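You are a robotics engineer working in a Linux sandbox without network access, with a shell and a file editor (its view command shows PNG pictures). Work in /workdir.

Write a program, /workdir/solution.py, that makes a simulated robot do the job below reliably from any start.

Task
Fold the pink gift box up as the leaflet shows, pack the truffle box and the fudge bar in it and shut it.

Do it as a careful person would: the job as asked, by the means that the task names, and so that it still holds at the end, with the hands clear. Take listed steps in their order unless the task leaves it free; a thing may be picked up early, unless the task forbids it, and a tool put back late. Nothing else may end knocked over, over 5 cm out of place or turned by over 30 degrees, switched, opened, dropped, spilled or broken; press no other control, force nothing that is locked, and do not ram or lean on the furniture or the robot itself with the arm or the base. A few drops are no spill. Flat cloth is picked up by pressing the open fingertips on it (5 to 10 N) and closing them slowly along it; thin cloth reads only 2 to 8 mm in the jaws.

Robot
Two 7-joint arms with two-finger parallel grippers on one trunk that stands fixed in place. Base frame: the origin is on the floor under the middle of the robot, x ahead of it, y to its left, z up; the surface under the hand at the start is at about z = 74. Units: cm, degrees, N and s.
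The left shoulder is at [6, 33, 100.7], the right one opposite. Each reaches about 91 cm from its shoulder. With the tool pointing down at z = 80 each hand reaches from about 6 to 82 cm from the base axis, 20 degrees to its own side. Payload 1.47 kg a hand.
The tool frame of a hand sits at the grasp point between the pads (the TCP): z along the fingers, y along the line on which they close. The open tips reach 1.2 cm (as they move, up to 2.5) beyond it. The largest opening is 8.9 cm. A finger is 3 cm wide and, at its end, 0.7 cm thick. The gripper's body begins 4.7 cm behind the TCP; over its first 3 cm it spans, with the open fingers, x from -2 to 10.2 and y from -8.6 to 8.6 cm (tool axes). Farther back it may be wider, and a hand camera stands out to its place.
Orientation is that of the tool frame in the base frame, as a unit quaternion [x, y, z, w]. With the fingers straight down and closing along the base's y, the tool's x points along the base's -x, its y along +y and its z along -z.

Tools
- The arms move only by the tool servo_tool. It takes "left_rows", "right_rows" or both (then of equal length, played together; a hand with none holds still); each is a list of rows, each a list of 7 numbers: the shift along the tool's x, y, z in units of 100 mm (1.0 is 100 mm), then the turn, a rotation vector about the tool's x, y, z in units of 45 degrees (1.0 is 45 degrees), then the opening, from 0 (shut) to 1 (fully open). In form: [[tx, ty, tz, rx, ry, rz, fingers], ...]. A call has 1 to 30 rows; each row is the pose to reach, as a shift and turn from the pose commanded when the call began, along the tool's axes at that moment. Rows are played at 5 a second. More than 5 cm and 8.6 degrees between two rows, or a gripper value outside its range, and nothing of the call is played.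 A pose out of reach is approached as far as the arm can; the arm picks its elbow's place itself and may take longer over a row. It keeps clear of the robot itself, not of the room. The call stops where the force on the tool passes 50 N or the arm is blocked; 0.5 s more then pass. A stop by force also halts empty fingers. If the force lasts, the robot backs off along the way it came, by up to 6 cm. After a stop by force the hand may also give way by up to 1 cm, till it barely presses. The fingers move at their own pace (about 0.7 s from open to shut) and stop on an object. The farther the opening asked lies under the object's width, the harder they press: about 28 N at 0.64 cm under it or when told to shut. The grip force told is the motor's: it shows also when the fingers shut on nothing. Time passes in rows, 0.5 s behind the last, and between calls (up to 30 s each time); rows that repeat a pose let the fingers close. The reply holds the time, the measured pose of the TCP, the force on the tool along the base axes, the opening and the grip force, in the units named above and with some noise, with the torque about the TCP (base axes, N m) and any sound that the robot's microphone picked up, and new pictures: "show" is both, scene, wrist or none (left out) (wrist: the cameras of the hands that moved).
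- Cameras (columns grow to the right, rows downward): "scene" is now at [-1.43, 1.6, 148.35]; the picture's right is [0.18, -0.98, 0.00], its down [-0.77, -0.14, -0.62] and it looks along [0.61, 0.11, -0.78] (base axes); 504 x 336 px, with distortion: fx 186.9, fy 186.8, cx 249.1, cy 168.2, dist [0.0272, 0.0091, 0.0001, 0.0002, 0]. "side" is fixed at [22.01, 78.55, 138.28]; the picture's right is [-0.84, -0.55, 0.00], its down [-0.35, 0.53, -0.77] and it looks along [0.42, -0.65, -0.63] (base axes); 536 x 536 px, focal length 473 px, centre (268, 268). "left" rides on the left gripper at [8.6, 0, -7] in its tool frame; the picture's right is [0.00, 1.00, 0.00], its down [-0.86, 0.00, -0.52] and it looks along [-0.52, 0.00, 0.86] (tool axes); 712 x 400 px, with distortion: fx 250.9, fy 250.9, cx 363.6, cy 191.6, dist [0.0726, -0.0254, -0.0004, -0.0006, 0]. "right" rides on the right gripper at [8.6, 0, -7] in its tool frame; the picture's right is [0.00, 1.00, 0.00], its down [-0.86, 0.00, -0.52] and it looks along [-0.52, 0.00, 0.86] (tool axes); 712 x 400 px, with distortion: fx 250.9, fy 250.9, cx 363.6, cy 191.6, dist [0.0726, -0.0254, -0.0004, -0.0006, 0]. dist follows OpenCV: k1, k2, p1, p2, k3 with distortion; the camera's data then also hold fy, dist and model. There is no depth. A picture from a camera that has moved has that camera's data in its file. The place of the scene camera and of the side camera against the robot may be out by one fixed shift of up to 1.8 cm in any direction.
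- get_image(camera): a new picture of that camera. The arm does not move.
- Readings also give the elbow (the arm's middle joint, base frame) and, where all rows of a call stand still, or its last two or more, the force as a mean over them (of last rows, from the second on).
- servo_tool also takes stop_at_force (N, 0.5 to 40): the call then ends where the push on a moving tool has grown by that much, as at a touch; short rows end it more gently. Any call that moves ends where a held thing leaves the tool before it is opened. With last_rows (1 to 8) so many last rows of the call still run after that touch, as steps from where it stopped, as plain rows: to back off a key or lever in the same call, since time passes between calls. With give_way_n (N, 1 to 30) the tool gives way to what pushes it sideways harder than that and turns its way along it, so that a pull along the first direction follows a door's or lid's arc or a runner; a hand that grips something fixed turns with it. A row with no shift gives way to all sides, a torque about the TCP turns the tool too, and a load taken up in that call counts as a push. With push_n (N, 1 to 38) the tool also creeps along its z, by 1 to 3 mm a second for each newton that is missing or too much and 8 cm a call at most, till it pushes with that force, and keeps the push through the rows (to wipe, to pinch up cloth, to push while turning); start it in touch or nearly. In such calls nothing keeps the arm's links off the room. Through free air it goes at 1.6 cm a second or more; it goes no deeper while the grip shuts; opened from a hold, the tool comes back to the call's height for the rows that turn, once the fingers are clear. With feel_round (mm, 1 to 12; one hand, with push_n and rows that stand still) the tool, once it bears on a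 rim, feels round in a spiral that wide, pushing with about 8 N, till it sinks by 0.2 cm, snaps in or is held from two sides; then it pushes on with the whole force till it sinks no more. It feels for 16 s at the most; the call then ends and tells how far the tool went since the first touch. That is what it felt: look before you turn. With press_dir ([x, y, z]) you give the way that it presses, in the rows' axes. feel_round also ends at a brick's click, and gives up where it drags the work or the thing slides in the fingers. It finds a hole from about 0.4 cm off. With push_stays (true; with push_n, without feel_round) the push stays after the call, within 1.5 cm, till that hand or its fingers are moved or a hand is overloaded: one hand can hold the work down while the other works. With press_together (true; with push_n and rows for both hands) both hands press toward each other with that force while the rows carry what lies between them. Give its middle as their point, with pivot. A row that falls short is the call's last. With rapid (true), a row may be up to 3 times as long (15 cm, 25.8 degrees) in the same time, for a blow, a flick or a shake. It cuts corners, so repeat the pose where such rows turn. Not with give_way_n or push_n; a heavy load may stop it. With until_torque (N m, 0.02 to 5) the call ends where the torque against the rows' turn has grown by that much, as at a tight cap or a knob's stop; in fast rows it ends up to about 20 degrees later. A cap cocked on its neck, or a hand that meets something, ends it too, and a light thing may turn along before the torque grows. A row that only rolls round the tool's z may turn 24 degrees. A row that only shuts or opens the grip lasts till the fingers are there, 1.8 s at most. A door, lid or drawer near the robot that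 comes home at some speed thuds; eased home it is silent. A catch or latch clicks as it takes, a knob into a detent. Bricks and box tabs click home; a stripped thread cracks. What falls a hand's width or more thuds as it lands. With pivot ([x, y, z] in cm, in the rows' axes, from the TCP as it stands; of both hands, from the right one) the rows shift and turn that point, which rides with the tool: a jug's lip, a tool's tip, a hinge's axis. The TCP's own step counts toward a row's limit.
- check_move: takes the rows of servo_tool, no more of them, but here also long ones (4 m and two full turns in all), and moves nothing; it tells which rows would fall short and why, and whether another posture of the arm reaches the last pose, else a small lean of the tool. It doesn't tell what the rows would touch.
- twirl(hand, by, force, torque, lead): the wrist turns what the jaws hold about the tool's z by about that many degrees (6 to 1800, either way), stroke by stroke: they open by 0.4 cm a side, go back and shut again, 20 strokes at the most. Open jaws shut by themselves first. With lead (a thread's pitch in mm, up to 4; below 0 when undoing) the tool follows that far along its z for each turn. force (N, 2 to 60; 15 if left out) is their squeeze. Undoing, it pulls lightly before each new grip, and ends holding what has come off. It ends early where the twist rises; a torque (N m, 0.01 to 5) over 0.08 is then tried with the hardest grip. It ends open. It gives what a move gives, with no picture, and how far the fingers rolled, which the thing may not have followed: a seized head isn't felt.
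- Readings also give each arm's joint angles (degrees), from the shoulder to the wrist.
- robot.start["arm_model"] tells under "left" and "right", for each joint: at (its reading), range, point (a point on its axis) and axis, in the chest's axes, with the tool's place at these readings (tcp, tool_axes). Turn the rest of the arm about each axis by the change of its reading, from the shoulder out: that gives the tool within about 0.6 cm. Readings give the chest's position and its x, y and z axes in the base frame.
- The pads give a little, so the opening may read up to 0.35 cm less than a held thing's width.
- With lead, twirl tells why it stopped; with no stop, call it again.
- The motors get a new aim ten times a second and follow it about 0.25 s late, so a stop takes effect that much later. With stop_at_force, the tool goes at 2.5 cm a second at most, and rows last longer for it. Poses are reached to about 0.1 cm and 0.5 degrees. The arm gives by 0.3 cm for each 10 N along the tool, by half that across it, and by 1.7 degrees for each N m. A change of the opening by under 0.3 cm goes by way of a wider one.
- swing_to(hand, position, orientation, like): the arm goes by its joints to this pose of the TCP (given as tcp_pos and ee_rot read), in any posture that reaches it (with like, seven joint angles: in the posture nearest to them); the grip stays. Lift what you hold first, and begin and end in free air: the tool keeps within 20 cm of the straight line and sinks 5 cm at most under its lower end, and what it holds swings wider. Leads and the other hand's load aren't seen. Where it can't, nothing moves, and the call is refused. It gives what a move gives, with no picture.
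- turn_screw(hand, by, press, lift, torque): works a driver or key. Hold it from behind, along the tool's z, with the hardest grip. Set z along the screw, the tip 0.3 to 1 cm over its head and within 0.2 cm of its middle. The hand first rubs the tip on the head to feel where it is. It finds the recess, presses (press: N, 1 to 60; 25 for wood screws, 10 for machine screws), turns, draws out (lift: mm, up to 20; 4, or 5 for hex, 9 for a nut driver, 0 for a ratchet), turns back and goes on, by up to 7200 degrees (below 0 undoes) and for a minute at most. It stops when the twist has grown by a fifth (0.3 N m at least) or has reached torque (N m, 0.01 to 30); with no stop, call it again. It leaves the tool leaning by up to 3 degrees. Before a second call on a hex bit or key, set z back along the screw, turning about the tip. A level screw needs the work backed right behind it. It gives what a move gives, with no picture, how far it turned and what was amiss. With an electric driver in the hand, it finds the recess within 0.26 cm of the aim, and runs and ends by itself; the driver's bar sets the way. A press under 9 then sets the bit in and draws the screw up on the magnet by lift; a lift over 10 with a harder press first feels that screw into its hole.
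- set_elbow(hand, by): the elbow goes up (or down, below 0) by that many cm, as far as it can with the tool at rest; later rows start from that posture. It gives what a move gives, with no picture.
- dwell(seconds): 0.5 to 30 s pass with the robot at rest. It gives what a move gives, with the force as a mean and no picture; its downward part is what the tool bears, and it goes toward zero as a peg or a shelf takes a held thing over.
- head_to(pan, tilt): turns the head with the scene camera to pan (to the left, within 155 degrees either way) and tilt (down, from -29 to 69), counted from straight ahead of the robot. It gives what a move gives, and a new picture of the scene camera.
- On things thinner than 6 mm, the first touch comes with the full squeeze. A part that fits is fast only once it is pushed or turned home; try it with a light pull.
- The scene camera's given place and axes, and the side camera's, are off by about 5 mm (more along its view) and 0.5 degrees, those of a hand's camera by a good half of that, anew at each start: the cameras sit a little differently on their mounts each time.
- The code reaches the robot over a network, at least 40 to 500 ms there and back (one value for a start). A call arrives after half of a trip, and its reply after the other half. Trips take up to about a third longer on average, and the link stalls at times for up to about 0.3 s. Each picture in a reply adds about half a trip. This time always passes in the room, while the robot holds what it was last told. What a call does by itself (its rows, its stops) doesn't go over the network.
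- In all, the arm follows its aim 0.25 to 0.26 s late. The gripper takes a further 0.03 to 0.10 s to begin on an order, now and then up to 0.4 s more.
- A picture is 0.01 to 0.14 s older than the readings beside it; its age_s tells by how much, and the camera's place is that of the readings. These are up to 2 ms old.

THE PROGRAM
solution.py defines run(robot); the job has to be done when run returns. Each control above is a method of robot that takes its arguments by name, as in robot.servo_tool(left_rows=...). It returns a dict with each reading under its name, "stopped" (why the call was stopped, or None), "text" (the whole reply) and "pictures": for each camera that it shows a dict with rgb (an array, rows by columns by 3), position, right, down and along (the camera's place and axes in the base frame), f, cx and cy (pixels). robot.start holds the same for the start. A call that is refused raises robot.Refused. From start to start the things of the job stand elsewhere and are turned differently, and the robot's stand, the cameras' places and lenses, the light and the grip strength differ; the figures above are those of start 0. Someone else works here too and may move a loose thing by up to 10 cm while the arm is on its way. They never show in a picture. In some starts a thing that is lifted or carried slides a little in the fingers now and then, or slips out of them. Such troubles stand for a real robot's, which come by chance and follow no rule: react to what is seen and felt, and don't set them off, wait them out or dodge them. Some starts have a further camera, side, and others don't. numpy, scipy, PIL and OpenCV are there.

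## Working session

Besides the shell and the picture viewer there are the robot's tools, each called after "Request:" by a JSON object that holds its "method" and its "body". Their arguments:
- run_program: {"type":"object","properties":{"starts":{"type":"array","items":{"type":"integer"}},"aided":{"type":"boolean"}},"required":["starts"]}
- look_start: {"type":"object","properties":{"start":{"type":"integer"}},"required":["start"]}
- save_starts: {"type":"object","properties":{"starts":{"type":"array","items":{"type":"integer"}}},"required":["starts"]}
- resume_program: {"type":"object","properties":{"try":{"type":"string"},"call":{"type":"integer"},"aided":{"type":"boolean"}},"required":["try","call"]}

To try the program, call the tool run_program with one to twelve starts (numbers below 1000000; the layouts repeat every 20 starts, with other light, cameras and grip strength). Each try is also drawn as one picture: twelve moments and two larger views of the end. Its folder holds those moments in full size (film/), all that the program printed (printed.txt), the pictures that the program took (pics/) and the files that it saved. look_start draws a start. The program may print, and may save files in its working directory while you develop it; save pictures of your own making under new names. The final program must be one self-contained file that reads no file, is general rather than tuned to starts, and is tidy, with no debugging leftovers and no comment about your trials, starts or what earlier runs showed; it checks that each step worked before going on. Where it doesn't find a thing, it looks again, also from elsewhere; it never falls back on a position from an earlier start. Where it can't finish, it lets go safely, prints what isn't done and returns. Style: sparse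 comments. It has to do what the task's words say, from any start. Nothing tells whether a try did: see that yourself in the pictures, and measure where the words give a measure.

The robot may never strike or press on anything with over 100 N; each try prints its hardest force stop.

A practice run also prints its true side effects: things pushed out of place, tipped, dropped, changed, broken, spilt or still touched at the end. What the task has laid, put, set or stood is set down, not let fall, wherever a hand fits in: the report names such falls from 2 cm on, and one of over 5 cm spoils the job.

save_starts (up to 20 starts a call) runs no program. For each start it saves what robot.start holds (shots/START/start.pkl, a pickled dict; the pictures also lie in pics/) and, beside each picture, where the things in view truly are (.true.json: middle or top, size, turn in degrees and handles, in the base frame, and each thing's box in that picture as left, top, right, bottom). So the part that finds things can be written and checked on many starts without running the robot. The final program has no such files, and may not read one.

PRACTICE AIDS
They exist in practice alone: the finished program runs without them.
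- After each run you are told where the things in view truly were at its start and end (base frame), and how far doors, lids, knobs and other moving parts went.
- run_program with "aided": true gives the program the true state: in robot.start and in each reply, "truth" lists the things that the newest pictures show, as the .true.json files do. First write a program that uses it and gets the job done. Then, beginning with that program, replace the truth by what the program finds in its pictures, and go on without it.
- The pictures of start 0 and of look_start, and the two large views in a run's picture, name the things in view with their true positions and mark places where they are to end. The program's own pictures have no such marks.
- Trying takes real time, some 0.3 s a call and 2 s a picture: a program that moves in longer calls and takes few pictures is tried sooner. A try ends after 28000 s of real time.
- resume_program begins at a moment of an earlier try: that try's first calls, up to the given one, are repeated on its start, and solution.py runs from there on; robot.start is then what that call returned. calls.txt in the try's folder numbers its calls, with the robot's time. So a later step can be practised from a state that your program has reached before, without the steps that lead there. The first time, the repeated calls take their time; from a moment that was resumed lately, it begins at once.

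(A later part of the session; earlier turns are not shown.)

Request:
{"method": "run_program", "body": {"starts": [9,6], "aided": true}}

```text
start 9: the program ran to its end; ended at 145 s after 83 calls; force stops 1, the hardest at 50 N; side effects: none; picture: runs/061_start9/film.png
truly, at the start (base frame, cm): pink gift box middle [56.9, 33.1, 74.1], turned -53.0 degrees; truffle box middle [55.3, -14.2, 76.1], turned 3.0 degrees; pink gift box inside top [57.3, 33.3, 74.3], turned -53.0 degrees; fudge bar middle [54.1, -3.3, 76.1], turned 10.0 degrees; marble slab middle [54.7, -8.8, 74.6], turned 6.0 degrees; pink gift box front wall middle [49.2, 27.2, 74.1], turned to 0.0 degrees (shut 90.0, open 0.0); pink gift box left front ear middle [41.1, 38.0, 74.1], turned to -0.0 degrees (shut 90.0, open 0.0); pink gift box left outer wall middle [48.5, 44.2, 74.1], turned to 0.0 degrees (shut 90.0, open 0.0); pink gift box right front ear middle [57.4, 16.5, 74.1], turned to -0.0 degrees (shut 90.0, open 0.0); pink gift box left wall top middle [46.4, 47.0, 74.1], turned to 0.0 degrees (shut 90.0, open 0.0); pink gift box left inner wall middle [44.3, 49.7, 74.1], turned to 0.0 degrees (shut 90.0, open 0.0); pink gift box right outer wall middle [65.4, 21.9, 74.1], turned to 0.0 degrees (shut 90.0, open 0.0)
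truly, at the end (base frame, cm): pink gift box middle [51.0, 24.6, 74.1], turned 2.0 degrees; truffle box middle [55.3, -14.2, 76.1], turned 3.0 degrees; pink gift box inside top [51.0, 25.0, 74.3], turned 2.0 degrees; fudge bar middle [54.1, -3.3, 76.1], turned 10.0 degrees; pink gift box tuck flap middle [50.0, 53.4, 74.2], turned to 0.0 degrees (shut 90.0, open 0.0); pink gift box lid middle [50.3, 44.1, 74.2], turned to -0.0 degrees (shut 90.0, open 0.0); marble slab middle [54.7, -8.8, 74.6], turned 6.0 degrees; pink gift box left lid wing middle [38.3, 43.8, 74.2], turned to 0.1 degrees (shut 90.0, open 0.0); pink gift box front wall middle [51.3, 15.1, 75.3], turned to 20.7 degrees (shut 90.0, open 0.0); pink gift box right lid wing middle [62.4, 44.6, 74.2], turned to 0.2 degrees (shut 90.0, open 0.0); pink gift box back wall middle [50.6, 34.5, 74.2], turned to 0.0 degrees (shut 90.0, open 0.0); pink gift box left front ear middle [37.8, 14.7, 75.2], turned to 0.1 degrees (shut 90.0, open 0.0); pink gift box left back ear middle [37.2, 33.9, 74.2], turned to 0.3 degrees (shut 90.0, open 0.0); pink gift box right back ear middle [64.1, 34.8, 74.2], turned to 0.0 degrees (shut 90.0, open 0.0); pink gift box right front ear middle [64.8, 15.6, 75.2], turned to 0.2 degrees (shut 90.0, open 0.0); pink gift box left outer wall middle [37.0, 24.2, 74.2], turned to 0.1 degrees (shut 90.0, open 0.0)
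truly, parts that move: pink gift box front wall turns from 90 (shut) to 0 (open) degrees: 0 at the start, 0 to 59.7 on the way, 20.7 at the end; pink gift box left front ear turns from 90 (shut) to 0 (open) degrees: -0 at the start, -0 to 0.1 on the way, 0.1 at the end; pink gift box left outer wall turns from 90 (shut) to 0 (open) degrees: 0 at the start, 0 to 0.2 on the way, 0.1 at the end; pink gift box right front ear turns from 90 (shut) to 0 (open) degrees: -0 at the start, -0.1 to 0.2 on the way, 0.2 at the end; pink gift box left wall top turns from 90 (shut) to 0 (open) degrees: 0 at the start, 0 to 0.4 on the way, 0.3 at the end; pink gift box left inner wall turns from 90 (shut) to 0 (open) degrees: 0 at the start, 0 to 0 on the way, -0 at the end; pink gift box right outer wall turns from 90 (shut) to 0 (open) degrees: 0 at the start, 0 to 0.3 on the way, 0.1 at the end; pink gift box left back ear turns from 90 (shut) to 0 (open) degrees: 0 at the start, 0 to 0.3 on the way, 0.3 at the end

start 6: the program ran to its end; ended at 232 s after 114 calls; force stops 0; side effects: none; picture: runs/061_start6/film.png
truly, at the start (base frame, cm): pink gift box middle [63.5, 28.6, 74.1], turned 25.0 degrees; truffle box middle [78.1, -1.0, 76.1], turned 127.0 degrees; pink gift box inside top [63.3, 29.0, 74.3], turned 25.0 degrees; fudge bar middle [69.8, -8.1, 76.1], turned 134.0 degrees; pink gift box left inner wall middle [44.5, 19.8, 74.1], turned to 0.0 degrees (shut 90.0, open 0.0); pink gift box left wall top middle [47.6, 21.2, 74.1], turned to 0.0 degrees (shut 90.0, open 0.0); pink gift box left back ear middle [47.2, 31.7, 74.1], turned to 0.0 degrees (shut 90.0, open 0.0); pink gift box left outer wall middle [50.8, 22.7, 74.1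], turned to 0.0 degrees (shut 90.0, open 0.0); pink gift box left lid wing middle [44.3, 41.3, 74.1], turned to 0.0 degrees (shut 90.0, open 0.0); pink gift box left front ear middle [55.3, 14.1, 74.1], turned to -0.0 degrees (shut 90.0, open 0.0); pink gift box back wall middle [59.4, 37.5, 74.1], turned to -0.0 degrees (shut 90.0, open 0.0); green napkin middle [78.7, -83.5, 76.1], its own corners [[84.0, -84.2, 74.1], [80.8, -93.6, 75.1], [73.7, -88.6, 74.9], [77.6, -71.3, 74.0]], 21% lying open; pink gift box lid middle [55.3, 46.2, 74.1], turned to 0.0 degrees (shut 90.0, open 0.0); pink gift box front wall middle [67.6, 19.7, 74.1], turned to 0.0 degrees (shut 90.0, open 0.0)
truly, at the end (base frame, cm): pink gift box middle [60.8, 16.8, 74.2], turned 0.0 degrees; truffle box middle [78.1, -1.0, 76.1], turned 127.0 degrees; pink gift box inside top [60.8, 17.2, 74.3], turned 0.0 degrees; fudge bar middle [69.8, -8.1, 76.1], turned 134.0 degrees; pink gift box tuck flap middle [60.8, 32.6, 94.2], turned to 1.0 degrees (shut 90.0, open 0.0); pink gift box left lid wing middle [48.8, 28.9, 85.9], turned to 0.2 degrees (shut 90.0, open 0.0); pink gift box lid middle [60.8, 28.8, 85.7], turned to 1.0 degrees (shut 90.0, open 0.0); pink gift box left front ear middle [47.6, 8.3, 76.9], turned to -23.9 degrees (shut 90.0, open 0.0); pink gift box left back ear middle [47.3, 24.8, 76.9], turned to -1.1 degrees (shut 90.0, open 0.0); pink gift box right lid wing middle [72.9, 28.9, 85.9], turned to 0.2 degrees (shut 90.0, open 0.0); pink gift box front wall middle [60.8, 9.5, 77.2], turned to 78.6 degrees (shut 90.0, open 0.0); pink gift box back wall middle [60.8, 24.8, 77.0], turned to 64.5 degrees (shut 90.0, open 0.0); marble slab middle [73.9, -4.6, 74.6], turned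 131.0 degrees; pink gift box right front ear middle [74.0, 8.4, 76.9], turned to -22.2 degrees (shut 90.0, open 0.0); pink gift box left outer wall middle [46.8, 16.8, 74.2], turned to 0.0 degrees (shut 90.0, open 0.0); pink gift box right back ear middle [74.3, 24.7, 76.9], turned to -1.1 degrees (shut 90.0, open 0.0)
truly, parts that move: pink gift box left inner wall turns from 90 (shut) to 0 (open) degrees: 0 at the start, 0 to 0.8 on the way, 0.2 at the end; pink gift box left wall top turns from 90 (shut) to 0 (open) degrees: 0 at the start, -0.2 to 0.5 on the way, -0.2 at the end; pink gift box left back ear turns from 90 (shut) to 0 (open) degrees: 0 at the start, -2.3 to 0.2 on the way, -1.1 at the end; pink gift box left outer wall turns from 90 (shut) to 0 (open) degrees: 0 at the start, -1.5 to 1.9 on the way, 0 at the end; pink gift box left lid wing turns from 90 (shut) to 0 (open) degrees: 0 at the start, 0 to 0.2 on the way, 0.2 at the end; pink gift box left front ear turns from 90 (shut) to 0 (open) degrees: -0 at the start, -51 to 0.1 on the way, -23.9 at the end; pink gift box back wall turns from 90 (shut) to 0 (open) degrees: -0 at the start, -0 to 136.5 on the way, 64.5 at the end; pink gift box lid turns from 90 (shut) to 0 (open) degrees: 0 at the start, -0.3 to 7.4 on the way, 1 at the end
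```

```bash
cd /workdir/dev; cat lg; for s in 9 6; do echo == $s; cat ../runs/061_start$s/log.txt | grep -v "^   swing" | cut -c1-220 | tail -40; cat ../runs/061_start$s/printed.txt | tail -8; done
```

```text
#!/bin/bash
cd /workdir/runs; n=${1:-1}; for d in $(ls -d */ | tail -$n); do echo "== $d"; sed -E 's/ e\[[^]]*\] a[0-9.]+//g' ${d}log.txt | cut -c1-${2:-220}; done
== 9
#1 folding the front wall up @13 t=16 real=21 {'swi': 4, 'ser': 6, 'get': 6} (57,33,-53)
  drag 473/631 w2 [23 t=40]  moved [-1.4, -0.1] 2.8 | err -0.16 -0.10 -0.2 
  drag 469/540 w1 [33 t=59]  | err -0.15 0.08 -0.1 
  approach 211/342 w7 [39 t=69]  | err -0.07 -0.10 -0.0 
  scoop_front 120/214 w9 [46 t=79]  | err 0.08 -0.11 -0.2 
  raise_front 89/113 w4 [56 t=97] front=29 moved [-0.0, 0.7] -0.2 | err 0.07 -0.05 0.1 
   ! [57] stopped in row 3 (left hand): the force on the tool passed its limit at 50 N (the readings are from after the stop)
  >> folding the front wall up: the right hand was held up
  attempt 800/892 w2 [65 t=110] front=24 moved [-0.2, 0.5] 1.3 | err -0.07 0.05 -0.1 
  approach 251/339 w3 [69 t=116]  | err -0.10 -0.00 -0.2 
  raise_front 132/160 w2 [76 t=125]  | err 0.06 -0.04 -0.1 
  raise_front 404/483 w2 [83 t=144] front=19 moved [-0.1, 0.3] 0.8 | err -0.08 0.03 -0.1 
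  >> folding the front wall up: it did not work
FAILED folding the front wall up 83
== 6
#1 folding the front wall up @13 t=20 real=23 {'swi': 7, 'ser': 6, 'get': 6} (63,29,25)
  drag 433/604 w2 [23 t=40]  moved [-0.4, -1.1] -1.7 | err 0.07 0.02 -0.0 
  drag 474/551 w3 [34 t=58]  | err 0.06 0.12 0.2 
  approach 207/333 w9 [40 t=69]  | err -0.09 0.01 0.2 
  scoop_front 118/204 w10 [46 t=77]  | err -0.01 0.06 0.1 
  raise_front 92/117 w10 [56 t=95] front=33 moved [0.0, 0.3] 0.3 | err 0.04 0.06 0.3 
   ! [58] stopped in row 5 (right hand): the held thing left the tool
  raise_front 506/625 w4 [64 t=113] front=81 Lfe=-26 Rfe=-25 moved [-0.0, 0.5] 0.5 | err -0.06 0.08 0.3 
#2 folding the back wall up @64 t=113 real=172 {'swi': 7, 'ser': 136, 'get': 17} (57,20,1)
  approach 410/505 w10 [67 t=121]  | err -0.09 0.07 0.2 
  bring 517/639 w4 [76 t=138]  | err -0.06 0.11 0.4 
  approach 415/495 w8 [79 t=142]  | err -0.04 0.07 0.5 
  raise_back 86/117 w8 [93 t=173] back=19 | err 0.08 0.27 0.3 
  raise_back 426/538 w2 [101 t=197] Lfe=-24 Rfe=-22 back=64 | err -0.04 0.04 0.2 
#3 folding the ears in @101 t=197 real=293 {'swi': 8, 'ser': 242, 'get': 26} (61,17,0)
   ! [102] left hand out of reach, : row 16 (row 16: the arm is stretched; short by 0.6 cm and 2.0 degrees)
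  >> folding the ears in: the left hand was held up
  attempt 729/900 w2 [109 t=214]  | err -0.05 0.05 0.1 
   ! [110] left hand out of reach, : row 16 (row 16: the arm is stretched; short by 0.7 cm and 2.0 degrees)
  >> folding the ears in: the left hand was held up
FAILED folding the ears in 114
```

```bash
cd /workdir/dev; cat x2.py aid.py; tail -45 ../runs/061_start9/trace.txt | cut -c1-200
```

```text
FIELDS = ("mounts", "casts", "settled", "packed")
STATES = []


def keep(job, k):
    s = {f: pickle.loads(pickle.dumps(getattr(job, f))) for f in FIELDS}
    s.update(step=k, call=job.robot.calls, t=job.arms.last["t"], tcp=job.arms.last["right_tcp_pos"], clicks=job.arms.clicks,
             box=(*job.box.o, job.box.yaw, dict(job.box.angles)), aim={h: (q.p, q.R, q.w) for h, q in job.arms.aim.items()},
             table={a: b for a, b in vars(job.table).items() if a != "chains"} if not STATES else STATES[0]["table"],
             model={a: job.robot.start[a] for a in ("arm_model", "chest position", "chest axes")})
    STATES.append(s)
    pickle.dump(STATES, open("states.pkl", "wb"))


def restore(robot):
    near = []
    for f in sorted(glob.glob("/workdir/runs/*/states.pkl"))[::-1]:
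        near += [(abs(s["t"] - robot.start["t"]) + np.linalg.norm(np.subtract(s["tcp"], robot.start["right_tcp_pos"])), s) for s in pickle.load(open(f, "rb"))]
        if near and min(n[0] for n in near) < 0.05:
            break
    err, s = min(near, key=lambda n: n[0])
    spy = Spy(robot, s["call"])
    spy.start = {**spy.start, **s["model"]}
    job = Job(spy)
    for f in FIELDS:
        setattr(job, f, s[f])
    job.box, job.arms.clicks, job.arms.aim = Box(*s["box"]), s["clicks"], {h: Pose(*q) for h, q in s["aim"].items()}
    job.table = Table.__new__(Table)
    vars(job.table).update(s["table"], chains=job.arms.chain)
    log("resumed at", s["call"], "step", s["step"], "mismatch %.2f" % err)
    return job, s["step"]


def print(*a):
    log("  >>", *a)


_find = find_sweet


def find_sweet(job, hand, name, near, reach_cm):
    found, T = _find(job, hand, name, near, reach_cm), job.robot.T
    if found and name in T:
        e = (found[0] + 0.9 * UP - T[name]["centre"]) @ rot(UP, T[name]["yaw"])
        log("  %s [%d] at" % (name, job.robot.calls), np.round(job.box.local(found[0]), 1), "err", np.round(e, 1), "%.0f tilt %s" % (wrapped(2 * (found[1] - T[name]["yaw"])) / 2, T[name].get("tilt")))
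    else:
        log("  %s [%d]" % (name, job.robot.calls), found, T.get(name, {}).get("centre"))
    return found


def marked(f):
    def g(job, *a, **k):
        if job.table:
            keep(job, job.step)
        log(" -", f.__name__, "@%d" % job.robot.calls, "(%.0f,%.0f,%.0f)" % (*job.box.o[:2], job.box.yaw))
        return f(job, *a, **k)
    return g


bend_tuck, shut_lid = marked(bend_tuck), marked(shut_lid)


_latch = latch


def latch(job, side, pose):
    n = job.robot.calls
    ok = _latch(job, side, pose)
    log("  latch", ok, job.robot.widths[side][n - job.robot.calls:])
    return ok


def begin(robot):
    return restore(robot) if robot.start["t"] > 0 else (Job(Spy(robot)), 0)


def run(robot):
    job, first = begin(robot)
    t0 = time.time()
    for k, step in list(enumerate(STEPS))[first:UNTIL]:
        job.step = k
        if job.table:
            keep(job, k)
            log("#%d" % k, step.words, "@%d t=%.0f real=%.0f" % (job.robot.calls, job.robot.t, time.time() - t0), {a: round(b) for a, b in job.robot.real.items()}, "(%.0f,%.0f,%.0f)" % (*job.box.o[:2], job.box.yaw))
        if not attempt(job, step):
            return log("FAILED", step.words, job.robot.calls)
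    keep(job, k + 1)
    log("DONE @%d t=%.0f real=%.0f cpu=%.0f" % (job.robot.calls, job.robot.t, time.time() - t0, time.process_time()))


TRIES = 2


import pickle, os, time, glob, traceback
PLUMBING = ("call", "play", "go", "must", "move", "move_both", "view", "<listcomp>", "<module>", "run", "attempt", "_run_code", "_run_module_as_main", "g")
TRUE = {"front": "front wall", "back": "back wall", "lid": "lid", "tuck": "tuck flap"}
for _s in HANDS:
    TRUE.update({_s + " outer": _s + " outer wall", _s + " top": _s + " wall top", _s + " inner": _s + " inner wall",
                 _s + " front ear": _s + " front ear", _s + " back ear": _s + " back ear", _s + " wing": _s + " lid wing"})
SHORT = {k: "".join(w[0] for w in k.split()).capitalize() if " " in k else k for k in TRUE}
np.set_printoptions(precision=2, suppress=True, linewidth=200)


def log(*a):
    with open("log.txt", "a") as f:
        f.write(" ".join(map(str, a)) + "\n")


def things(r):
    t = r.get("truth") or []
    if isinstance(t, dict):
        t = t["things"]
    return {x["name"]: x for x in t}


def true_box(T, old):
    n = "pink gift box"
    angles = {k: T[n + " " + v]["now"] for k, v in TRUE.items() if n + " " + v in T}
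    model = Box(0, 0, 0, 0, {**old.angles, **angles})
    P, Q = [], []
    if n in T:
        P.append((0, 0)), Q.append(T[n]["centre"][:2])
    for k in ("front", "back", "lid", "tuck", "left outer", "right outer", "left top", "right top", "left inner", "right inner"):
        chain, seen = k, True
        while chain != "base":
            seen, chain = seen and n + " " + TRUE[chain] in T, PANELS[chain][0]
        if seen:
            P.append(model.crease(k).o[:2]), Q.append(T[n + " " + TRUE[k]]["pivot"][:2])
    if len(P) < 3:
        return Box(*old.o, old.yaw, angles) if n not in T else Box(*T[n]["centre"][:2], 74.0, T[n]["yaw"], angles)
    P, Q = np.array(P, float), np.array(Q, float)
    a, b = P - P.mean(0), Q - Q.mean(0)
    yaw = np.degrees(np.arctan2((a[:, 0] * b[:, 1] - a[:, 1] * b[:, 0]).sum(), (a * b).sum()))
    o = Q.mean(0) - rot(UP, yaw)[:2, :2] @ P.mean(0)
    return Box(o[0], o[1], 74.0, yaw, angles)


class Spy:
    """Counts calls and keeps the truth of the pictures."""

    def __init__(self, robot, calls=0):
        self._robot, self.calls, self.T, self.t = robot, calls, things(robot.start), robot.start["t"]
        self.start, self.Refused, self.real, self.widths = robot.start, robot.Refused, {}, {h: [] for h in HANDS}
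        if "arm_model" not in self.start:
            self.start = {**self.start, "arm_model": pickle.load(open("/workdir/shots/7/start.pkl", "rb"))["arm_model"]}

    def __getattr__(self, name):
        def call(**k):
            self.calls += 1
            t0 = time.time()
            try:
                r = getattr(self._robot, name)(**k)
            except self.Refused as e:
                log("   refused", name, str(e)[:200])
                raise
            self.t = r.get("t", self.t)
            self.real[name[:3]] = self.real.get(name[:3], 0) + time.time() - t0
            with open("trace.txt", "a") as f:
                f.write("%d %.1f %s %s %s\n" % (self.calls, self.t, name[:5], sys._getframe(1).f_code.co_name + "<" + "<".join(x.name for x in traceback.extract_stack()[::-1] if x.name not in PLUMBING)[:40],
                        [(h[0], len(k.get(h + "_rows", ())), round(r.get(h + "_gripper_width", 0), 2), r.get(h + "_mean force", r.get(h + "_wrist_force")),
                          *([" ".join("%.0f" % a for a in r[h + "_joint angles"])] if h + "_rows" in k or k.get("hand") == h else [])) for h in HANDS]))
            if "left_joint angles" in r and name != "get_image":
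                with open("moves.pkl", "ab") as f:
                    pickle.dump((self.calls, name, k, {a: r[a] for a in r if a.startswith(("left_", "right_")) or a in ("t", "stopped")}), f)
            for h in HANDS:
                self.widths[h].append(r.get(h + "_gripper_width"))
            if r.get("pictures"):
                self.T.update(things(r))
            else:
                self.T = {}
            if name == "swing_to":
                log("   swing", k["hand"], np.round(k["like"]).astype(int).tolist(), r["stopped"] or "")
            if name == "servo_tool":
                skip = ("stops so far", "left joints allow", "right joints allow", "t:", "left_", "right_", "chest", "head pan", "time")
                notes = [l for l in r["text"].split("\n") if l.strip() and not l.startswith(skip) and "by as much as was asked" not in l]
                if notes:
                    log("   ! [%d]" % self.calls, " / ".join(notes).replace("; the commanded pose is now the measured one", "").replace("approached as far as the arm can", "")[:170])
            return r
        return call


def compare(job, old, tag):
    T, box = job.robot.T, job.box
    s = " ".join("%s=%.0f" % (SHORT[k], v) for k, v in box.angles.items() if old is None or abs(v - old[k]) >= 2.5)
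    if old is not None:
        d, t = old.local(box.o)[:2], wrapped(box.yaw - old.yaw)
        if np.abs(d).max() > 0.3 or abs(t) > 1:
            s += " moved %s %.1f" % (np.round(d, 1).tolist(), t)
    true = true_box(T, box)
    d, t = true.local(box.o), wrapped(box.yaw - true.yaw)
    e = " ".join("%s%+.0f" % (SHORT[k], box[k] - v) for k, v in true.angles.items() if abs(box[k] - v) > 3.5)
    if "pink gift box" in T and T["pink gift box"]["tilt"] > 1:
        e += " TILT %s" % T["pink gift box"]["tilt"]
    log("  %s [%d t=%.0f]" % (tag, job.robot.calls, job.robot.t), s, "| err %.2f %.2f %.1f" % (d[0], d[1], t), e)
    return true


_see, _read, _view = Job.see, Job.read, Job.view
RECORD = []


def see(job, *a, **k):
    old, job.shots, job.notes = job.box, [], []
    try:
        return _see(job, *a, **k)
    finally:
        true = compare(job, old, sys._getframe(1).f_code.co_name + " " + " ".join(job.notes))
        RECORD.append(dict(call=job.robot.calls, old=(old.o, old.yaw, old.angles), args=(a, k), shots=job.shots, true=(true.o, true.yaw, true.angles),
                           got=(job.box.o, job.box.yaw, job.box.angles), mounts=job.mounts, casts=job.casts, settled=set(job.settled), T=dict(job.robot.T)))
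        pickle.dump(RECORD, open("sees.pkl", "wb"))


def read(job, views, *a):
    box, sure = _read(job, views, *a)
    _, pink, wood = Judge(views, box).covered(box)
    seen, expected = support(views, box)
    job.notes.append("%d/%d w%.0f%s" % (seen, expected, 1000 * wood / max(pink, 1), "" if sure else "?"))
    return box, sure


def view(job, name):
    v = _view(job, name)
    job.shots.append((name, job.robot.calls, v.told[0]))
    return v


import sys
Job.see, Job.read, Job.view, Job.shots = see, read, view, []
39 69.2 get_i view<see<see<approach<scoop_front<raise_front [('l', 0, 0, None), ('r', 0, 0, None)]
40 71.8 servo play<holding_down<__enter__<scoop_front<raise [('l', 5, 0.0, [0.5, -0.1, 0.3], '-25 24 22 128 48 44 -134'), ('r', 0, 4.45, [-0.1, -0.3, -0.3])]
41 73.5 servo play<press<holding_down<__enter__<scoop_front [('l', 5, 0.0, [0.54, -0.76, 7.87], '-25 24 22 128 49 43 -135'), ('r', 0, 4.45, [-0.14, 0.11, -0.13])]
42 75.2 servo play<press<holding_down<__enter__<scoop_front [('l', 5, 0.0, [3.99, -0.72, 10.61], '-25 24 23 129 49 43 -136'), ('r', 0, 4.45, [0.12, 0.02, -0.04])]
43 76.9 servo play<press<holding_down<__enter__<scoop_front [('l', 5, 0.0, [3.78, -1.75, 14.67], '-26 24 23 129 49 43 -136'), ('r', 0, 4.45, [-0.16, 0.13, -0.03])]
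44 78.6 servo play<press<holding_down<__enter__<scoop_front [('l', 5, 0.0, [2.44, -0.73, 15.59], '-25 24 23 129 49 43 -136'), ('r', 0, 4.45, [0.19, -0.2, -0.02])]
45 78.6 get_i view<see<see<scoop_front<raise_front [('l', 0, 0, None), ('r', 0, 0, None)]
46 78.6 get_i view<see<see<scoop_front<raise_front [('l', 0, 0, None), ('r', 0, 0, None)]
47 80.9 servo play<scoop_front<raise_front [('l', 0, 0.0, [1.9, -1.2, 15.6]), ('r', 3, 4.45, [-0.2, -0.2, 0.0], '41 41 1 90 -1 51 -51')]
48 86.6 servo play<scoop_front<raise_front [('l', 0, 0.0, [-0.09, 6.17, 16.89]), ('r', 25, 4.45, [0.48, -5.2, -0.28], '10 41 34 107 22 18 -77')]
49 88.5 servo play<scoop_front<raise_front [('l', 0, 0.0, [-0.1, 5.2, 16.6]), ('r', 5, 4.45, [0.5, -0.3, 0.1], '1 38 39 114 24 18 -82')]
50 90.0 servo play<holding_down<__exit__<scoop_front<raise_ [('l', 4, 0.0, [0.1, -0.3, 0.1], '-25 21 22 128 48 46 -132'), ('r', 0, 4.45, [-0.8, -0.7, -0.2])]
51 91.8 servo play<holding_down<__enter__<raise_front [('l', 5, 0.0, [-0.8, -0.8, -0.1], '-32 22 20 134 50 50 -144'), ('r', 0, 4.45, [-0.3, -0.1, 0.1])]
52 93.5 servo play<press<holding_down<__enter__<raise_front [('l', 5, 0.0, [2.43, 0.62, 5.53], '-32 22 21 134 51 50 -145'), ('r', 0, 4.45, [0.12, -0.09, 0.06])]
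53 95.2 servo play<press<holding_down<__enter__<raise_front [('l', 5, 0.0, [1.84, -1.16, 13.64], '-32 22 21 134 51 50 -145'), ('r', 0, 4.45, [-0.22, 0.2, 0.22])]
54 96.9 servo play<press<holding_down<__enter__<raise_front [('l', 5, 0.0, [1.05, -1.43, 16.67], '-32 22 21 134 51 50 -145'), ('r', 0, 4.45, [0.1, 0.17, 0.04])]
55 96.9 get_i view<see<see<raise_front [('l', 0, 0, None), ('r', 0, 0, None)]
56 96.9 get_i view<see<see<raise_front [('l', 0, 0, None), ('r', 0, 0, None)]
57 100.2 servo play<raise_front [('l', 0, 0.0, [-0.6, 0.1, 0.7]), ('r', 28, 4.45, [-0.6, 0.6, -0.2], '4 41 38 112 23 16 -81')]
58 101.7 servo play<draw_back [('l', 3, 1.96, [0.58, 0.08, 2.02], '-32 22 20 134 51 50 -145'), ('r', 3, 6.47, [0.14, -0.17, 0.17], '4 41 38 112 23 16 -81')]
59 104.5 servo play<park<draw_back [('l', 10, 8.88, [0.1, -0.1, 0.2], '-49 23 8 98 36 99 -138'), ('r', 0, 6.47, [-0.3, 0.8, 1.0])]
60 106.9 servo play<park<draw_back [('l', 0, 8.88, [0.3, 0.5, 0.0]), ('r', 8, 8.83, [0.4, -0.2, -0.6], '-47 3 68 130 70 51 -118')]
61 109.3 swing swing<swing<park<draw_back [('l', 0, 8.88, [-0.3, 0.0, -0.5]), ('r', 0, 8.83, [0.1, 0.6, -0.7], '11 1 9 130 72 54 -119')]
62 110.4 servo play<swing<park<draw_back [('l', 0, 8.88, [-0.25, 0.03, 0.09]), ('r', 2, 8.83, [-0.02, 0.11, 0.28], '11 1 10 130 72 54 -119')]
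63 110.4 get_i view<see<see [('l', 0, 0, None), ('r', 0, 0, None)]
64 110.4 get_i view<see<see [('l', 0, 0, None), ('r', 0, 0, None)]
65 110.4 get_i view<see<see [('l', 0, 0, None), ('r', 0, 0, None)]
66 114.2 servo play<hover<approach<raise_front [('l', 5, 0.01, [-0.5, -0.6, -0.1], '-36 9 15 130 43 67 -138'), ('r', 0, 8.83, [-0.4, -0.9, -0.5])]
67 115.7 servo play<hover<approach<raise_front [('l', 0, 0.01, [0.4, -1.3, 0.1]), ('r', 4, 4.48, [0.3, 0.3, 0.2], '23 20 12 113 45 37 -93')]
68 115.7 get_i view<see<see<approach<raise_front [('l', 0, 0, None), ('r', 0, 0, None)]
69 115.7 get_i view<see<see<approach<raise_front [('l', 0, 0, None), ('r', 0, 0, None)]
70 118.4 servo play<holding_down<__enter__<raise_front [('l', 5, 0.01, [0.4, 0.1, 0.6], '-32 21 18 134 50 51 -145'), ('r', 0, 4.48, [0.0, 0.0, 0.5])]
71 120.2 servo play<press<holding_down<__enter__<raise_front [('l', 5, 0.01, [1.62, -0.63, 6.69], '-32 21 18 134 51 51 -146'), ('r', 0, 4.48, [-0.17, -0.1, -0.11])]
72 121.9 servo play<press<holding_down<__enter__<raise_front [('l', 5, 0.01, [1.67, -1.43, 13.87], '-32 21 18 134 51 51 -146'), ('r', 0, 4.48, [-0.29, 0.27, -0.19])]
73 123.6 servo play<press<holding_down<__enter__<raise_front [('l', 5, 0.01, [1.21, -1.27, 14.03], '-32 21 18 134 51 51 -146'), ('r', 0, 4.48, [-0.2, 0.11, -0.03])]
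74 125.3 servo play<press<holding_down<__enter__<raise_front [('l', 5, 0.01, [2.44, -1.46, 16.46], '-32 21 18 134 51 51 -146'), ('r', 0, 4.48, [0.0, -0.05, 0.03])]
75 125.3 get_i view<see<see<raise_front [('l', 0, 0, None), ('r', 0, 0, None)]
76 125.3 get_i view<see<see<raise_front [('l', 0, 0, None), ('r', 0, 0, None)]
77 134.2 servo play<raise_front [('l', 0, 0.01, [0.45, 1.3, 17.14]), ('r', 30, 4.48, [0.16, 0.08, 0.01], '54 58 -8 62 11 58 -47')]
78 137.2 servo play<raise_front [('l', 0, 0.01, [1.0, 1.7, 17.1]), ('r', 11, 4.48, [0.4, -0.4, 0.4], '36 30 3 105 33 34 -78')]
79 138.8 servo play<holding_down<__exit__<raise_front [('l', 4, 0.01, [0.1, 0.1, 0.0], '-32 17 18 135 50 54 -143'), ('r', 0, 4.48, [0.1, 0.4, -0.4])]
80 141.4 servo play<park<park_both<raise_front [('l', 9, 8.86, [0.3, -0.1, -0.2], '-48 24 6 96 36 100 -139'), ('r', 0, 4.48, [-0.4, 0.4, -0.4])]
81 144.0 servo play<park<park_both<raise_front [('l', 0, 8.86, [0.3, 0.9, -1.0]), ('r', 9, 8.88, [-0.1, 0.2, 0.1], '18 1 3 130 73 53 -119')]
82 144.0 get_i view<see<see<raise_front [('l', 0, 0, None), ('r', 0, 0, None)]
83 144.0 get_i view<see<see<raise_front [('l', 0, 0, None), ('r', 0, 0, None)]
```

```bash
cd /workdir/dev; cat motion.py table.py
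```

```text
class Stop(Exception):
    pass


class Pose:
    def __init__(self, p, R, w):
        self.p, self.R, self.w = np.array(p, float), np.array(R, float), float(w)

    def but(self, p=None, R=None, w=None):
        return Pose(self.p if p is None else p, self.R if R is None else R, self.w if w is None else w)

    def moved(self, d):
        return self.but(p=self.p + np.asarray(d, float))

    def back(self, cm):
        return self.moved(-cm * self.R[:, 2])

    def towards(self, other, s):
        turn = Rot.from_matrix(self.R.T @ other.R).as_rotvec()
        return Pose(self.p + s * (other.p - self.p), self.R @ Rot.from_rotvec(s * turn).as_matrix(),
                    self.w + s * (other.w - self.w))


class Arms:
    def __init__(self, robot):
        self.robot, self.last, self.clicks = robot, robot.start, 0
        self.chain = {h: Chain(robot.start, h) for h in HANDS}
        self.aim = {h: self.pose(h) for h in HANDS}

    def pose(self, h):
        r = self.last
        return Pose(r[h + "_tcp_pos"], Rot.from_quat(r[h + "_ee_rot"]).as_matrix(), r[h + "_gripper_width"])

    def width(self, h):
        return self.last[h + "_gripper_width"]

    def force(self, h):
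        return np.array(self.last.get(h + "_mean force", self.last[h + "_wrist_force"]), float)

    def joints(self, h):
        return np.array(self.last[h + "_joint angles"], float)

    def resync(self, h):
        self.aim[h] = self.pose(h).but(w=self.aim[h].w)

    def rows(self, h, poses):
        a = self.aim[h]
        return [[*map(float, a.R.T @ (q.p - a.p) / 10),
                 *map(float, np.degrees(Rot.from_matrix(a.R.T @ q.R).as_rotvec()) / 45),
                 float(np.clip(q.w / MAX_OPEN, 0, 1))] for q in poses]

    def densify(self, paths, cm, deg):
        n = max(len(v) for v in paths.values())
        paths = {h: list(v) + [v[-1]] * (n - len(v)) for h, v in paths.items()}
        out = {h: [] for h in paths}
        prev = {h: self.aim[h] for h in paths}
        for i in range(n):
            parts = max(max(np.linalg.norm(v[i].p - prev[h].p) / cm, angle_between(prev[h].R, v[i].R) / deg)
                        for h, v in paths.items())
            parts = max(1, int(np.ceil(parts - 1e-6)))
            for h, v in paths.items():
                out[h] += [prev[h].towards(v[i], (k + 1) / parts) for k in range(parts)]
                prev[h] = v[i]
        return out

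    def play(self, paths, **options):
        self.last = self.robot.servo_tool(**{h + "_rows": self.rows(h, v) for h, v in paths.items()}, **options)
        self.aim.update({h: v[-1] for h, v in paths.items()})
        self.clicks += str(self.last.get("heard", "")).count("click")

    def trim(self, h):
        """In free air, the measured pose shows how far the robot's own aim has drifted from the one kept here."""
        if np.linalg.norm(self.force(h)) < 1.5:
            pose = self.pose(h).but(w=self.aim[h].w)
            self.aim[h] = self.aim[h].towards(pose, 0.4 if np.linalg.norm(pose.p - self.aim[h].p) < 0.45 else 1)

    def short(self, h):
        miss = np.linalg.norm(self.pose(h).p - self.aim[h].p) + angle_between(self.pose(h).R, self.aim[h].R) / 4
        return h + " hand out of reach" in self.last["text"] and miss > 1.2

    def go(self, paths, cm=4.5, deg=8.0, carrying=False, **options):
        """Follow the paths; False where the move was stopped or fell short."""
        dense, elbows = self.densify({h: [v] if isinstance(v, Pose) else v for h, v in paths.items()}, cm, deg), [8]
        while len(next(iter(dense.values()))):
            n = min(30, len(next(iter(dense.values()))))
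            while n > 1 and any(angle_between(self.aim[h].R, q.R) > 150 for h, v in dense.items() for q in v[:n]):
                n -= 1
            resting = {h: [q] for h, q in self.aim.items()}
            self.play({h: v[:n] for h, v in dense.items()}, **options)
            stopped, text, short = self.last["stopped"] or "", self.last["text"], list(filter(self.short, dense))
            if not (stopped or short):
                dense = {h: v[n:] for h, v in dense.items()}
                continue
            for h in HANDS if stopped else short:
                self.resync(h)
            row = re.search(r"row (\d+)", stopped or text[text.index("out of reach"):])
            if row and "held thing left" in stopped and not carrying:
                n = int(row.group(1))
            elif row and not stopped and "robot's body" in text and elbows:
                n, self.last = int(row.group(1)) - 1, self.robot.set_elbow(hand=short[0], by=elbows.pop())
            else:
                return False
            dense = self.densify({**resting, **{h: v[n:] or v[-1:] for h, v in dense.items()}}, cm, deg)
        for h in paths:
            self.trim(h)
        return True

    def must(self, paths, **options):
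        if not self.go(paths, **options):
            raise Stop(f"the {' or '.join(paths)} hand was held up")

    def swing(self, h, pose, like=None):
        goal = dict(hand=h, position=pose.p.tolist(), orientation=Rot.from_matrix(pose.R).as_quat().tolist())
        for wish in (dict(like=np.degrees(self.chain[h].posture(pose)[0] if like is None else like).tolist()), {}):
            with suppress(self.robot.Refused):
                self.last = self.robot.swing_to(**goal, **wish)
                self.aim[h] = pose.but(w=self.aim[h].w)
                if self.last["stopped"]:
                    self.resync(h)
                break
        self.must({h: [pose] * 2})

    def prepare(self, h, path, after=()):
        """In free air, turn the elbow to where the path can be followed smoothly."""
        counts = [len(self.densify({h: part}, 4.8, 8.4)[h]) for part in (path[:1], path)]
        rate = partial(self.chain[h].roughness, poses=self.densify({h: [*path, *after]}, 4.8, 8.4)[h], work=range(*counts))
        now = rate(np.radians(self.joints(h)))
        if now > 25:
            cost, q = min(((rate(q) + 3 * far, q) for far, q in self.chain[h].swivels(self.aim[h])), key=lambda c: c[0])
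            if cost < 0.6 * now:
                self.swing(h, self.aim[h], q)

    def travel(self, h, pose):
        """Through free air: straight where the arm's posture stays much the same, else by its joints."""
        if not self.awkward(h, pose) and self.go({h: [pose] * 2}, cm=4.8, deg=8.4) and not self.awkward(h, pose, 35):
            return
        self.swing(h, pose)

    def awkward(self, h, pose, most=110):
        return np.abs(np.degrees(self.chain[h].posture(pose)[0]) - self.joints(h)).max() > most


CARD_TONE = (0.34, 0.0)
GRID = np.stack(np.meshgrid(np.arange(0.0, 120), np.arange(-70.0, 110), indexing="ij"), -1)


def disc(size):
    return cv2.getStructuringElement(cv2.MORPH_ELLIPSE, (size, size))


def find_box(views, like):
    """The box, wherever the most pink lies on the table."""
    cells = flat(GRID, like.o[2])
    pink = np.sum([sample(view.evidence, view.project(cells)) for view in views], 0)
    x, y = GRID[np.unravel_index(cv2.GaussianBlur(np.maximum(pink, 0), (0, 0), 10).argmax(), pink.shape)]
    rough = search(views, Box(x, y, like.o[2], 0, like.angles), 18, 180, 3)
    return fit(views, search(views, rough, 4, 12, 1), {})


def colour_cast(views, blank):
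    """How far the card's colour in these pictures is from its own."""
    tones = np.concatenate([sample(np.dstack([v.red, v.blue, v.pink]), v.project(blank.at(FACE_POINT))) for v in views])
    tones = tones[tones[:, 2] > 0.6, :2]
    return np.median(tones, 0) - CARD_TONE if len(tones) > 30 else np.zeros(2)


def calibrate(job, views):
    """Find the blank, and take each camera's colour cast from it."""
    job.box = find_box(views, job.box)
    for name in job.mounts:
        own = [view for view in views if view.name == name]
        job.casts[name] = job.casts[name] + colour_cast(own, job.box)
        for view in own:
            view.set_cast(job.casts[name])


def distances(free):
    free = np.uint8(free)
    return cv2.distanceTransform(free, cv2.DIST_L2, 5) - cv2.distanceTransform(1 - free, cv2.DIST_L2, 5)


def rising(lack):
    return np.maximum(0, lack) * (1 + lack / 2)


def outline(box):
    R, t = placed(box)
    return box.local(np.einsum("nij,nj->ni", R[EDGE_PANEL], EDGE_POINT) + t[EDGE_PANEL])[::4]


class Stage:
    """What some of the work asks of the box's place: poses of the hands, and points that must be on the table."""

    def __init__(self, liked, turns, shape, poses, footing):
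        self.liked, self.turns, self.poses, self.footing = liked, turns, poses, flat(footing)
        self.rim = outline(shape)


class Table:
    """The near edge, the left end at the wall, and how far each place is from anything that is not bare wood."""

    def __init__(self, views, blank, chains):
        self.z, self.chains = blank.o[2], chains
        cells = flat(GRID, self.z)
        steep = [np.linalg.norm(cells - view.pos, axis=-1) < 2.2 * (view.pos[2] - self.z) for view in views]
        bare = np.max([sample(view.wood, view.project(cells)) * near for view, near in zip(views, steep)], 0) > 0.5
        under = cv2.dilate(np.uint8(label_at(blank.local(cells)[..., :2]) >= 0), disc(3))
        bare = cv2.morphologyEx(np.uint8(bare) | under, cv2.MORPH_CLOSE, disc(3))
        parts = cv2.connectedComponents(cv2.morphologyEx(bare, cv2.MORPH_OPEN, disc(9)))[1]
        self.free = parts == np.bincount(parts[under > 0]).argmax()
        self.edge = float(np.median(self.free.argmax(0)[self.free.any(0)])) + 1
        self.wall = GRID[0, -1, 1] - np.percentile(self.free[self.free.any(1), ::-1].argmax(1), 25)
        outline = cv2.convexHull(cv2.findNonZero(np.uint8(self.free)))
        self.top = cv2.fillPoly(np.zeros(self.free.shape, np.float32), [outline], 1) * (GRID[..., 0] < self.edge + 52)
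        # Only the leaflet, at the back of the table, stands higher than the sweets on their slab.
        self.low, self.high = (distances(self.free | (GRID[..., 0] < self.edge + depth)) for depth in (3, 48))

    def holds(self, points):
        return sample(self.top, (points[..., :2] - GRID[0, 0])[..., ::-1])

    def room(self, points):
        cells = (points[..., :2] - GRID[0, 0])[..., ::-1]
        return np.where(points[..., 2] < self.z + 6, sample(self.low, cells, -9.0), sample(self.high, cells, -9.0)).min(-1)

    def overreach(self, points, along):
        """By how much the wrist is too near the wall, with the tool at these points."""
        return np.maximum(0, (points - WRIST * along)[..., 1] + 9 - self.wall)

    def strain(self, hand, points, along):
        return self.chains[hand].strain(points, along) + rising(self.overreach(points, along))

    def cost(self, stage, spots, yaw):
        def at(points):
            return spots[:, None] + np.asarray(points) @ rot(UP, yaw).T

        lack = 2 * np.maximum(0, 2.5 - self.room(at(stage.rim)))
        lack += 4 * np.maximum(0, self.edge + 2 - at(stage.footing)[..., 0].min(1))
        for hand, q in stage.poses:
            z = q.R[:, 2]
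            fingers = at([q.p + 2 * z + s * (q.w / 2 + 1) * q.R[:, 1] for s in (-1, 1)])
            lack += rising(3.5 - self.room(fingers)) + np.maximum(0, 9 - self.room(at([q.p - 12 * z, q.p - 25 * z]))) / 2
            lack += self.strain(hand, at([q.p])[:, 0], rot(UP, yaw) @ z)
        return lack + 0.05 * np.linalg.norm(spots[:, :2] - stage.liked[:2], axis=1) + 0.04 * abs(wrapped(yaw - stage.liked[2]))

    def best_place(self, stage, box):
        """The best place for the work, and how much worse the box stands now."""
        spots = flat(list(product(np.arange(34.0, 72), np.arange(0.0, 48))), self.z)
        costs = np.array([self.cost(stage, spots, yaw) for yaw in stage.turns])
        i, j = np.unravel_index(costs.argmin(), costs.shape)
        askew = max(0, min(abs(wrapped(box.yaw - yaw)) for yaw in stage.turns) - 7)
        return Box(*spots[j], stage.turns[i], box.angles), self.cost(stage, box.o[None], box.yaw)[0] + askew - costs.min()
```

```bash
cd /workdir/dev; cat base.py geom.py
```

```text
import re
from contextlib import contextmanager, suppress
from functools import partial
from itertools import product
import numpy as np
import cv2
from scipy.spatial.transform import Rotation as Rot

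HANDS = ("left", "right")
MAX_OPEN = 8.9
UP = np.array([0.0, 0.0, 1.0])


def unit(v):
    v = np.asarray(v, float)
    return v / np.linalg.norm(v)


def rot(axis, deg):
    return cv2.Rodrigues(unit(axis) * np.radians(deg))[0]


def frame(z, x=None, y=None):
    z = unit(z)
    if x is not None:
        x = unit(np.asarray(x, float) - z * np.dot(x, z))
        return np.column_stack([x, np.cross(z, x), z])
    y = unit(np.asarray(y, float) - z * np.dot(y, z))
    return np.column_stack([np.cross(y, z), y, z])


def angle_between(Ra, Rb):
    return np.degrees(np.linalg.norm(Rot.from_matrix(Ra.T @ Rb).as_rotvec()))


class Camera:
    def __init__(self, pic):
        self.rgb = pic.get("rgb")
        self.pos = np.array(pic["position"], float)
        self.R = np.column_stack([pic["right"], pic["down"], pic["along"]]).astype(float)
        self.K = np.array([[pic["f"], 0, pic["cx"]], [0, pic.get("fy", pic["f"]), pic["cy"]], [0, 0, 1.0]])
        self.dist = np.array(pic.get("dist", np.zeros(5)), float)

    def project(self, pts):
        q = (np.asarray(pts, float) - self.pos) @ self.R
        depth = q[..., 2]
        x, y = q[..., 0] / np.maximum(depth, 1e-3), q[..., 1] / np.maximum(depth, 1e-3)
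        r2 = np.minimum(x * x + y * y, 3.2)
        k1, k2, p1, p2, k3 = self.dist
        g = 1 + r2 * (k1 + r2 * (k2 + r2 * k3))
        xd = x * g + 2 * p1 * x * y + p2 * (r2 + 2 * x * x)
        yd = y * g + p1 * (r2 + 2 * y * y) + 2 * p2 * x * y
        uv = np.stack([self.K[0, 0] * xd + self.K[0, 2], self.K[1, 1] * yd + self.K[1, 2]], -1)
        return np.where(depth[..., None] > 1.0, uv, -1e4)

    def rays(self, uv):
        uv = np.asarray(uv, float).reshape(-1, 1, 2)
        n = cv2.undistortPoints(uv, self.K, self.dist).reshape(-1, 2)
        return np.column_stack([n, np.ones(len(n))]) @ self.R.T

    def on_plane(self, uv, z):
        d = self.rays(uv)
        return self.pos + d * ((z - self.pos[2]) / d[:, 2])[:, None]


# The blank in its own frame: u along the box, v toward the lid, z up from the table.
CARD = 0.3
HALF_U, HALF_V, WALL = 10.83, 6.65, 6.3
EAR_U, ROLL_U, SIDE_END, TAB_END = 10.49, 17.13, 23.9, 24.1
LID_V, LID_U, TUCK_V, TUCK_END = 12.96, 9.68, 25.88, 31.5
SIGN = {"left": -1, "right": 1}
SWEET = np.array([10.5, 4.4, 1.8])


def make_panels():
    """name: (parent, a point on its crease, the way it points when flat, outline)"""
    def rect(u0, u1, v0, v1):
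        return [(u0, v0), (u1, v0), (u1, v1), (u0, v1)]

    def both(half):
        return half + [(-u, v) for u, v in half[::-1]]

    panels = {
        "base": (None, None, None, rect(-HALF_U, HALF_U, -HALF_V, HALF_V)),
        "front": ("base", (0, -HALF_V), (0, -1), both([(EAR_U, -HALF_V), (EAR_U, -LID_V), (1, -LID_V), (0.7, -12.25), (0.05, -11.96)])),
        "back": ("base", (0, HALF_V), (0, 1), rect(-EAR_U, EAR_U, HALF_V, LID_V)),
        "lid": ("back", (0, LID_V), (0, 1), rect(-LID_U, LID_U, LID_V, TUCK_V)),
        "tuck": ("lid", (0, TUCK_V), (0, 1), both([(9.2, TUCK_V), (9.2, 29.3), (8.9, 30.4), (8.1, 31.2), (7, TUCK_END)])),
    }
    ear = [(EAR_U, 6.85), (16.8, 6.85), (16.8, 11.1), (14.2, 12.5), (EAR_U, 12.7)]
    wing = [(LID_U, 13.05), (11, 13.4), (12.5, 14.8), (14, 17), (15, 18.7), (15, 23.2), (LID_U, 25.1)]
    for side, s in SIGN.items():
        parts = {"outer": ("base", HALF_U, 0, rect(HALF_U, ROLL_U, -6.75, 6.75)),
                 "top": (side + " outer", ROLL_U, 0, rect(ROLL_U, 17.8, -6.35, 6.35)),
                 "inner": (side + " top", 17.8, 0, [(17.8, -6.35), (SIDE_END, -6.1), (SIDE_END, 6.1), (17.8, 6.35)]),
                 "front ear": ("front", EAR_U, -HALF_V, [(u, -v) for u, v in ear]),
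                 "back ear": ("back", EAR_U, HALF_V, ear),
                 "wing": ("lid", LID_U, LID_V, wing)}
        for name, (parent, u0, v0, outline) in parts.items():
            panels[side + " " + name] = (parent, (s * u0, v0), (s, 0), [(s * u, v) for u, v in outline])
    return panels


PANELS = make_panels()


def flat(uv, z=CARD / 2):
    uv = np.asarray(uv, float)
    return np.concatenate([uv, np.full(uv.shape[:-1] + (1,), z)], -1)


class Crease:
    def __init__(self, o, out, inward):
        self.o, self.out, self.inward = o, out, inward
        self.axis = np.cross(out, inward)

    def along(self, deg):
        return self.out * np.cos(np.radians(deg)) + self.inward * np.sin(np.radians(deg))

    def at(self, deg, r):
        return self.o + r * self.along(deg)


class Box:
    def __init__(self, x, y, z, yaw, angles=None):
        self.o, self.yaw, self.R = np.array([x, y, z], float), float(yaw), rot(UP, yaw)
        self.angles = dict(angles or {})

    def __getitem__(self, name):
        return self.angles.get(name, 0.0)

    def at(self, p):
        return self.o + np.asarray(p, float) @ self.R.T

    def local(self, p):
        return (np.asarray(p, float) - self.o) @ self.R

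    def folded(self, **angles):
        return Box(*self.o, self.yaw, {**self.angles, **angles})

    def placing(self, name):
        """Rotation and shift that take the flat panel to where it is, in the box's frame."""
        parent, point, out, _ = PANELS[name]
        if parent is None:
            return np.eye(3), np.zeros(3)
        R, t = self.placing(parent)
        turn = rot(np.cross(flat(out, 0), UP), self[name])
        return R @ turn, t + R @ (flat(point) - turn @ flat(point))

    def crease(self, name, through=None):
        parent, point, out, _ = PANELS[name]
        R, t = self.placing(parent)
        return Crease(R @ flat(point if through is None else through) + t, R @ flat(out, 0), R @ UP)

    def pose(self, local):
        return Pose(self.at(local.p), self.R @ local.R, local.w)


PAD_HALF, PAD_THICK = 1.5, 0.7


def reach(w):
    return float(np.interp(w, [0, 2, 4, 6, 7.5, 8.9], [2.55, 2.53, 2.42, 2.1, 1.75, 1.25]))


def leaning(toward, deg, roll=0.0):
    """Tool pointing down with the hand leaning toward a side, the camera on its upper side."""
    t = unit([toward[0], toward[1], 0])
    return rot(np.cross(UP, t), deg) @ frame(-UP, x=-t) @ rot(UP, roll)


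def finger_at(point, R, w=0.0, x=0.0, y=0.0, up=0.0):
    """Pose that puts a point of the fingers, counted from the middle of their ends, at a place."""
    return Pose(np.asarray(point, float) - R @ [x, y, reach(w) - up], R, w)


def finger_corners(w):
    ends = [(x * PAD_HALF, y * (w / 2 + PAD_THICK), 0.0) for x in (-1, 1) for y in (-1, 1)]
    return np.array(ends + [(x * 1.1, y * (w / 2 + 1.35), -1.0) for x in (-1, 1) for y in (-1, 1)])


def hand_shapes(pose):
    """Corners of the pads, of the links behind them and of the gripper's body."""
    w, wide, shapes = pose.w / 2, np.interp(pose.w, [0, 4.5, 8.9], [5.2, 7.3, 8.7]), [list(product((-3.6, 3.6), (-5.4, 5.4), (-4.7, -16)))]
    for s in (-1, 1):
        shapes.append(list(product((-1.6, 1.6), (s * w, s * (w + 1.4)), (reach(pose.w), -2))))
        shapes.append([(x, s * y, z) for x in (-1.6, 1.6) for y, z in ((w, -1.5), (w + 1.8, -1.5), (wide, -4), (wide, -7), (0, -5))])
    return [pose.p + np.array(shape) @ pose.R.T for shape in shapes]


def touching(point, normal, R, w=0.0):
    """Pose in which the fingers touch a plane at a point, pressing along its normal."""
    corners = finger_corners(w) @ R.T
    lead = corners @ normal
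    weight = np.exp((lead - lead.max()) / 0.25)
    contact = weight @ corners / weight.sum()
    return finger_at(np.asarray(point, float) - contact - normal * (lead.max() - contact @ normal), R, w)


def pushing(crease, deg, r, R, w=0.0):
    normal = crease.along(deg + 90)
    return touching(crease.at(deg, r) - normal * CARD / 2, normal, R, w)


def wrapped(deg):
    return (deg + 180) % 360 - 180


def steps(a, b, most=8.0):
    return np.linspace(a, b, int(np.ceil(abs(b - a) / most)) + 1)
```

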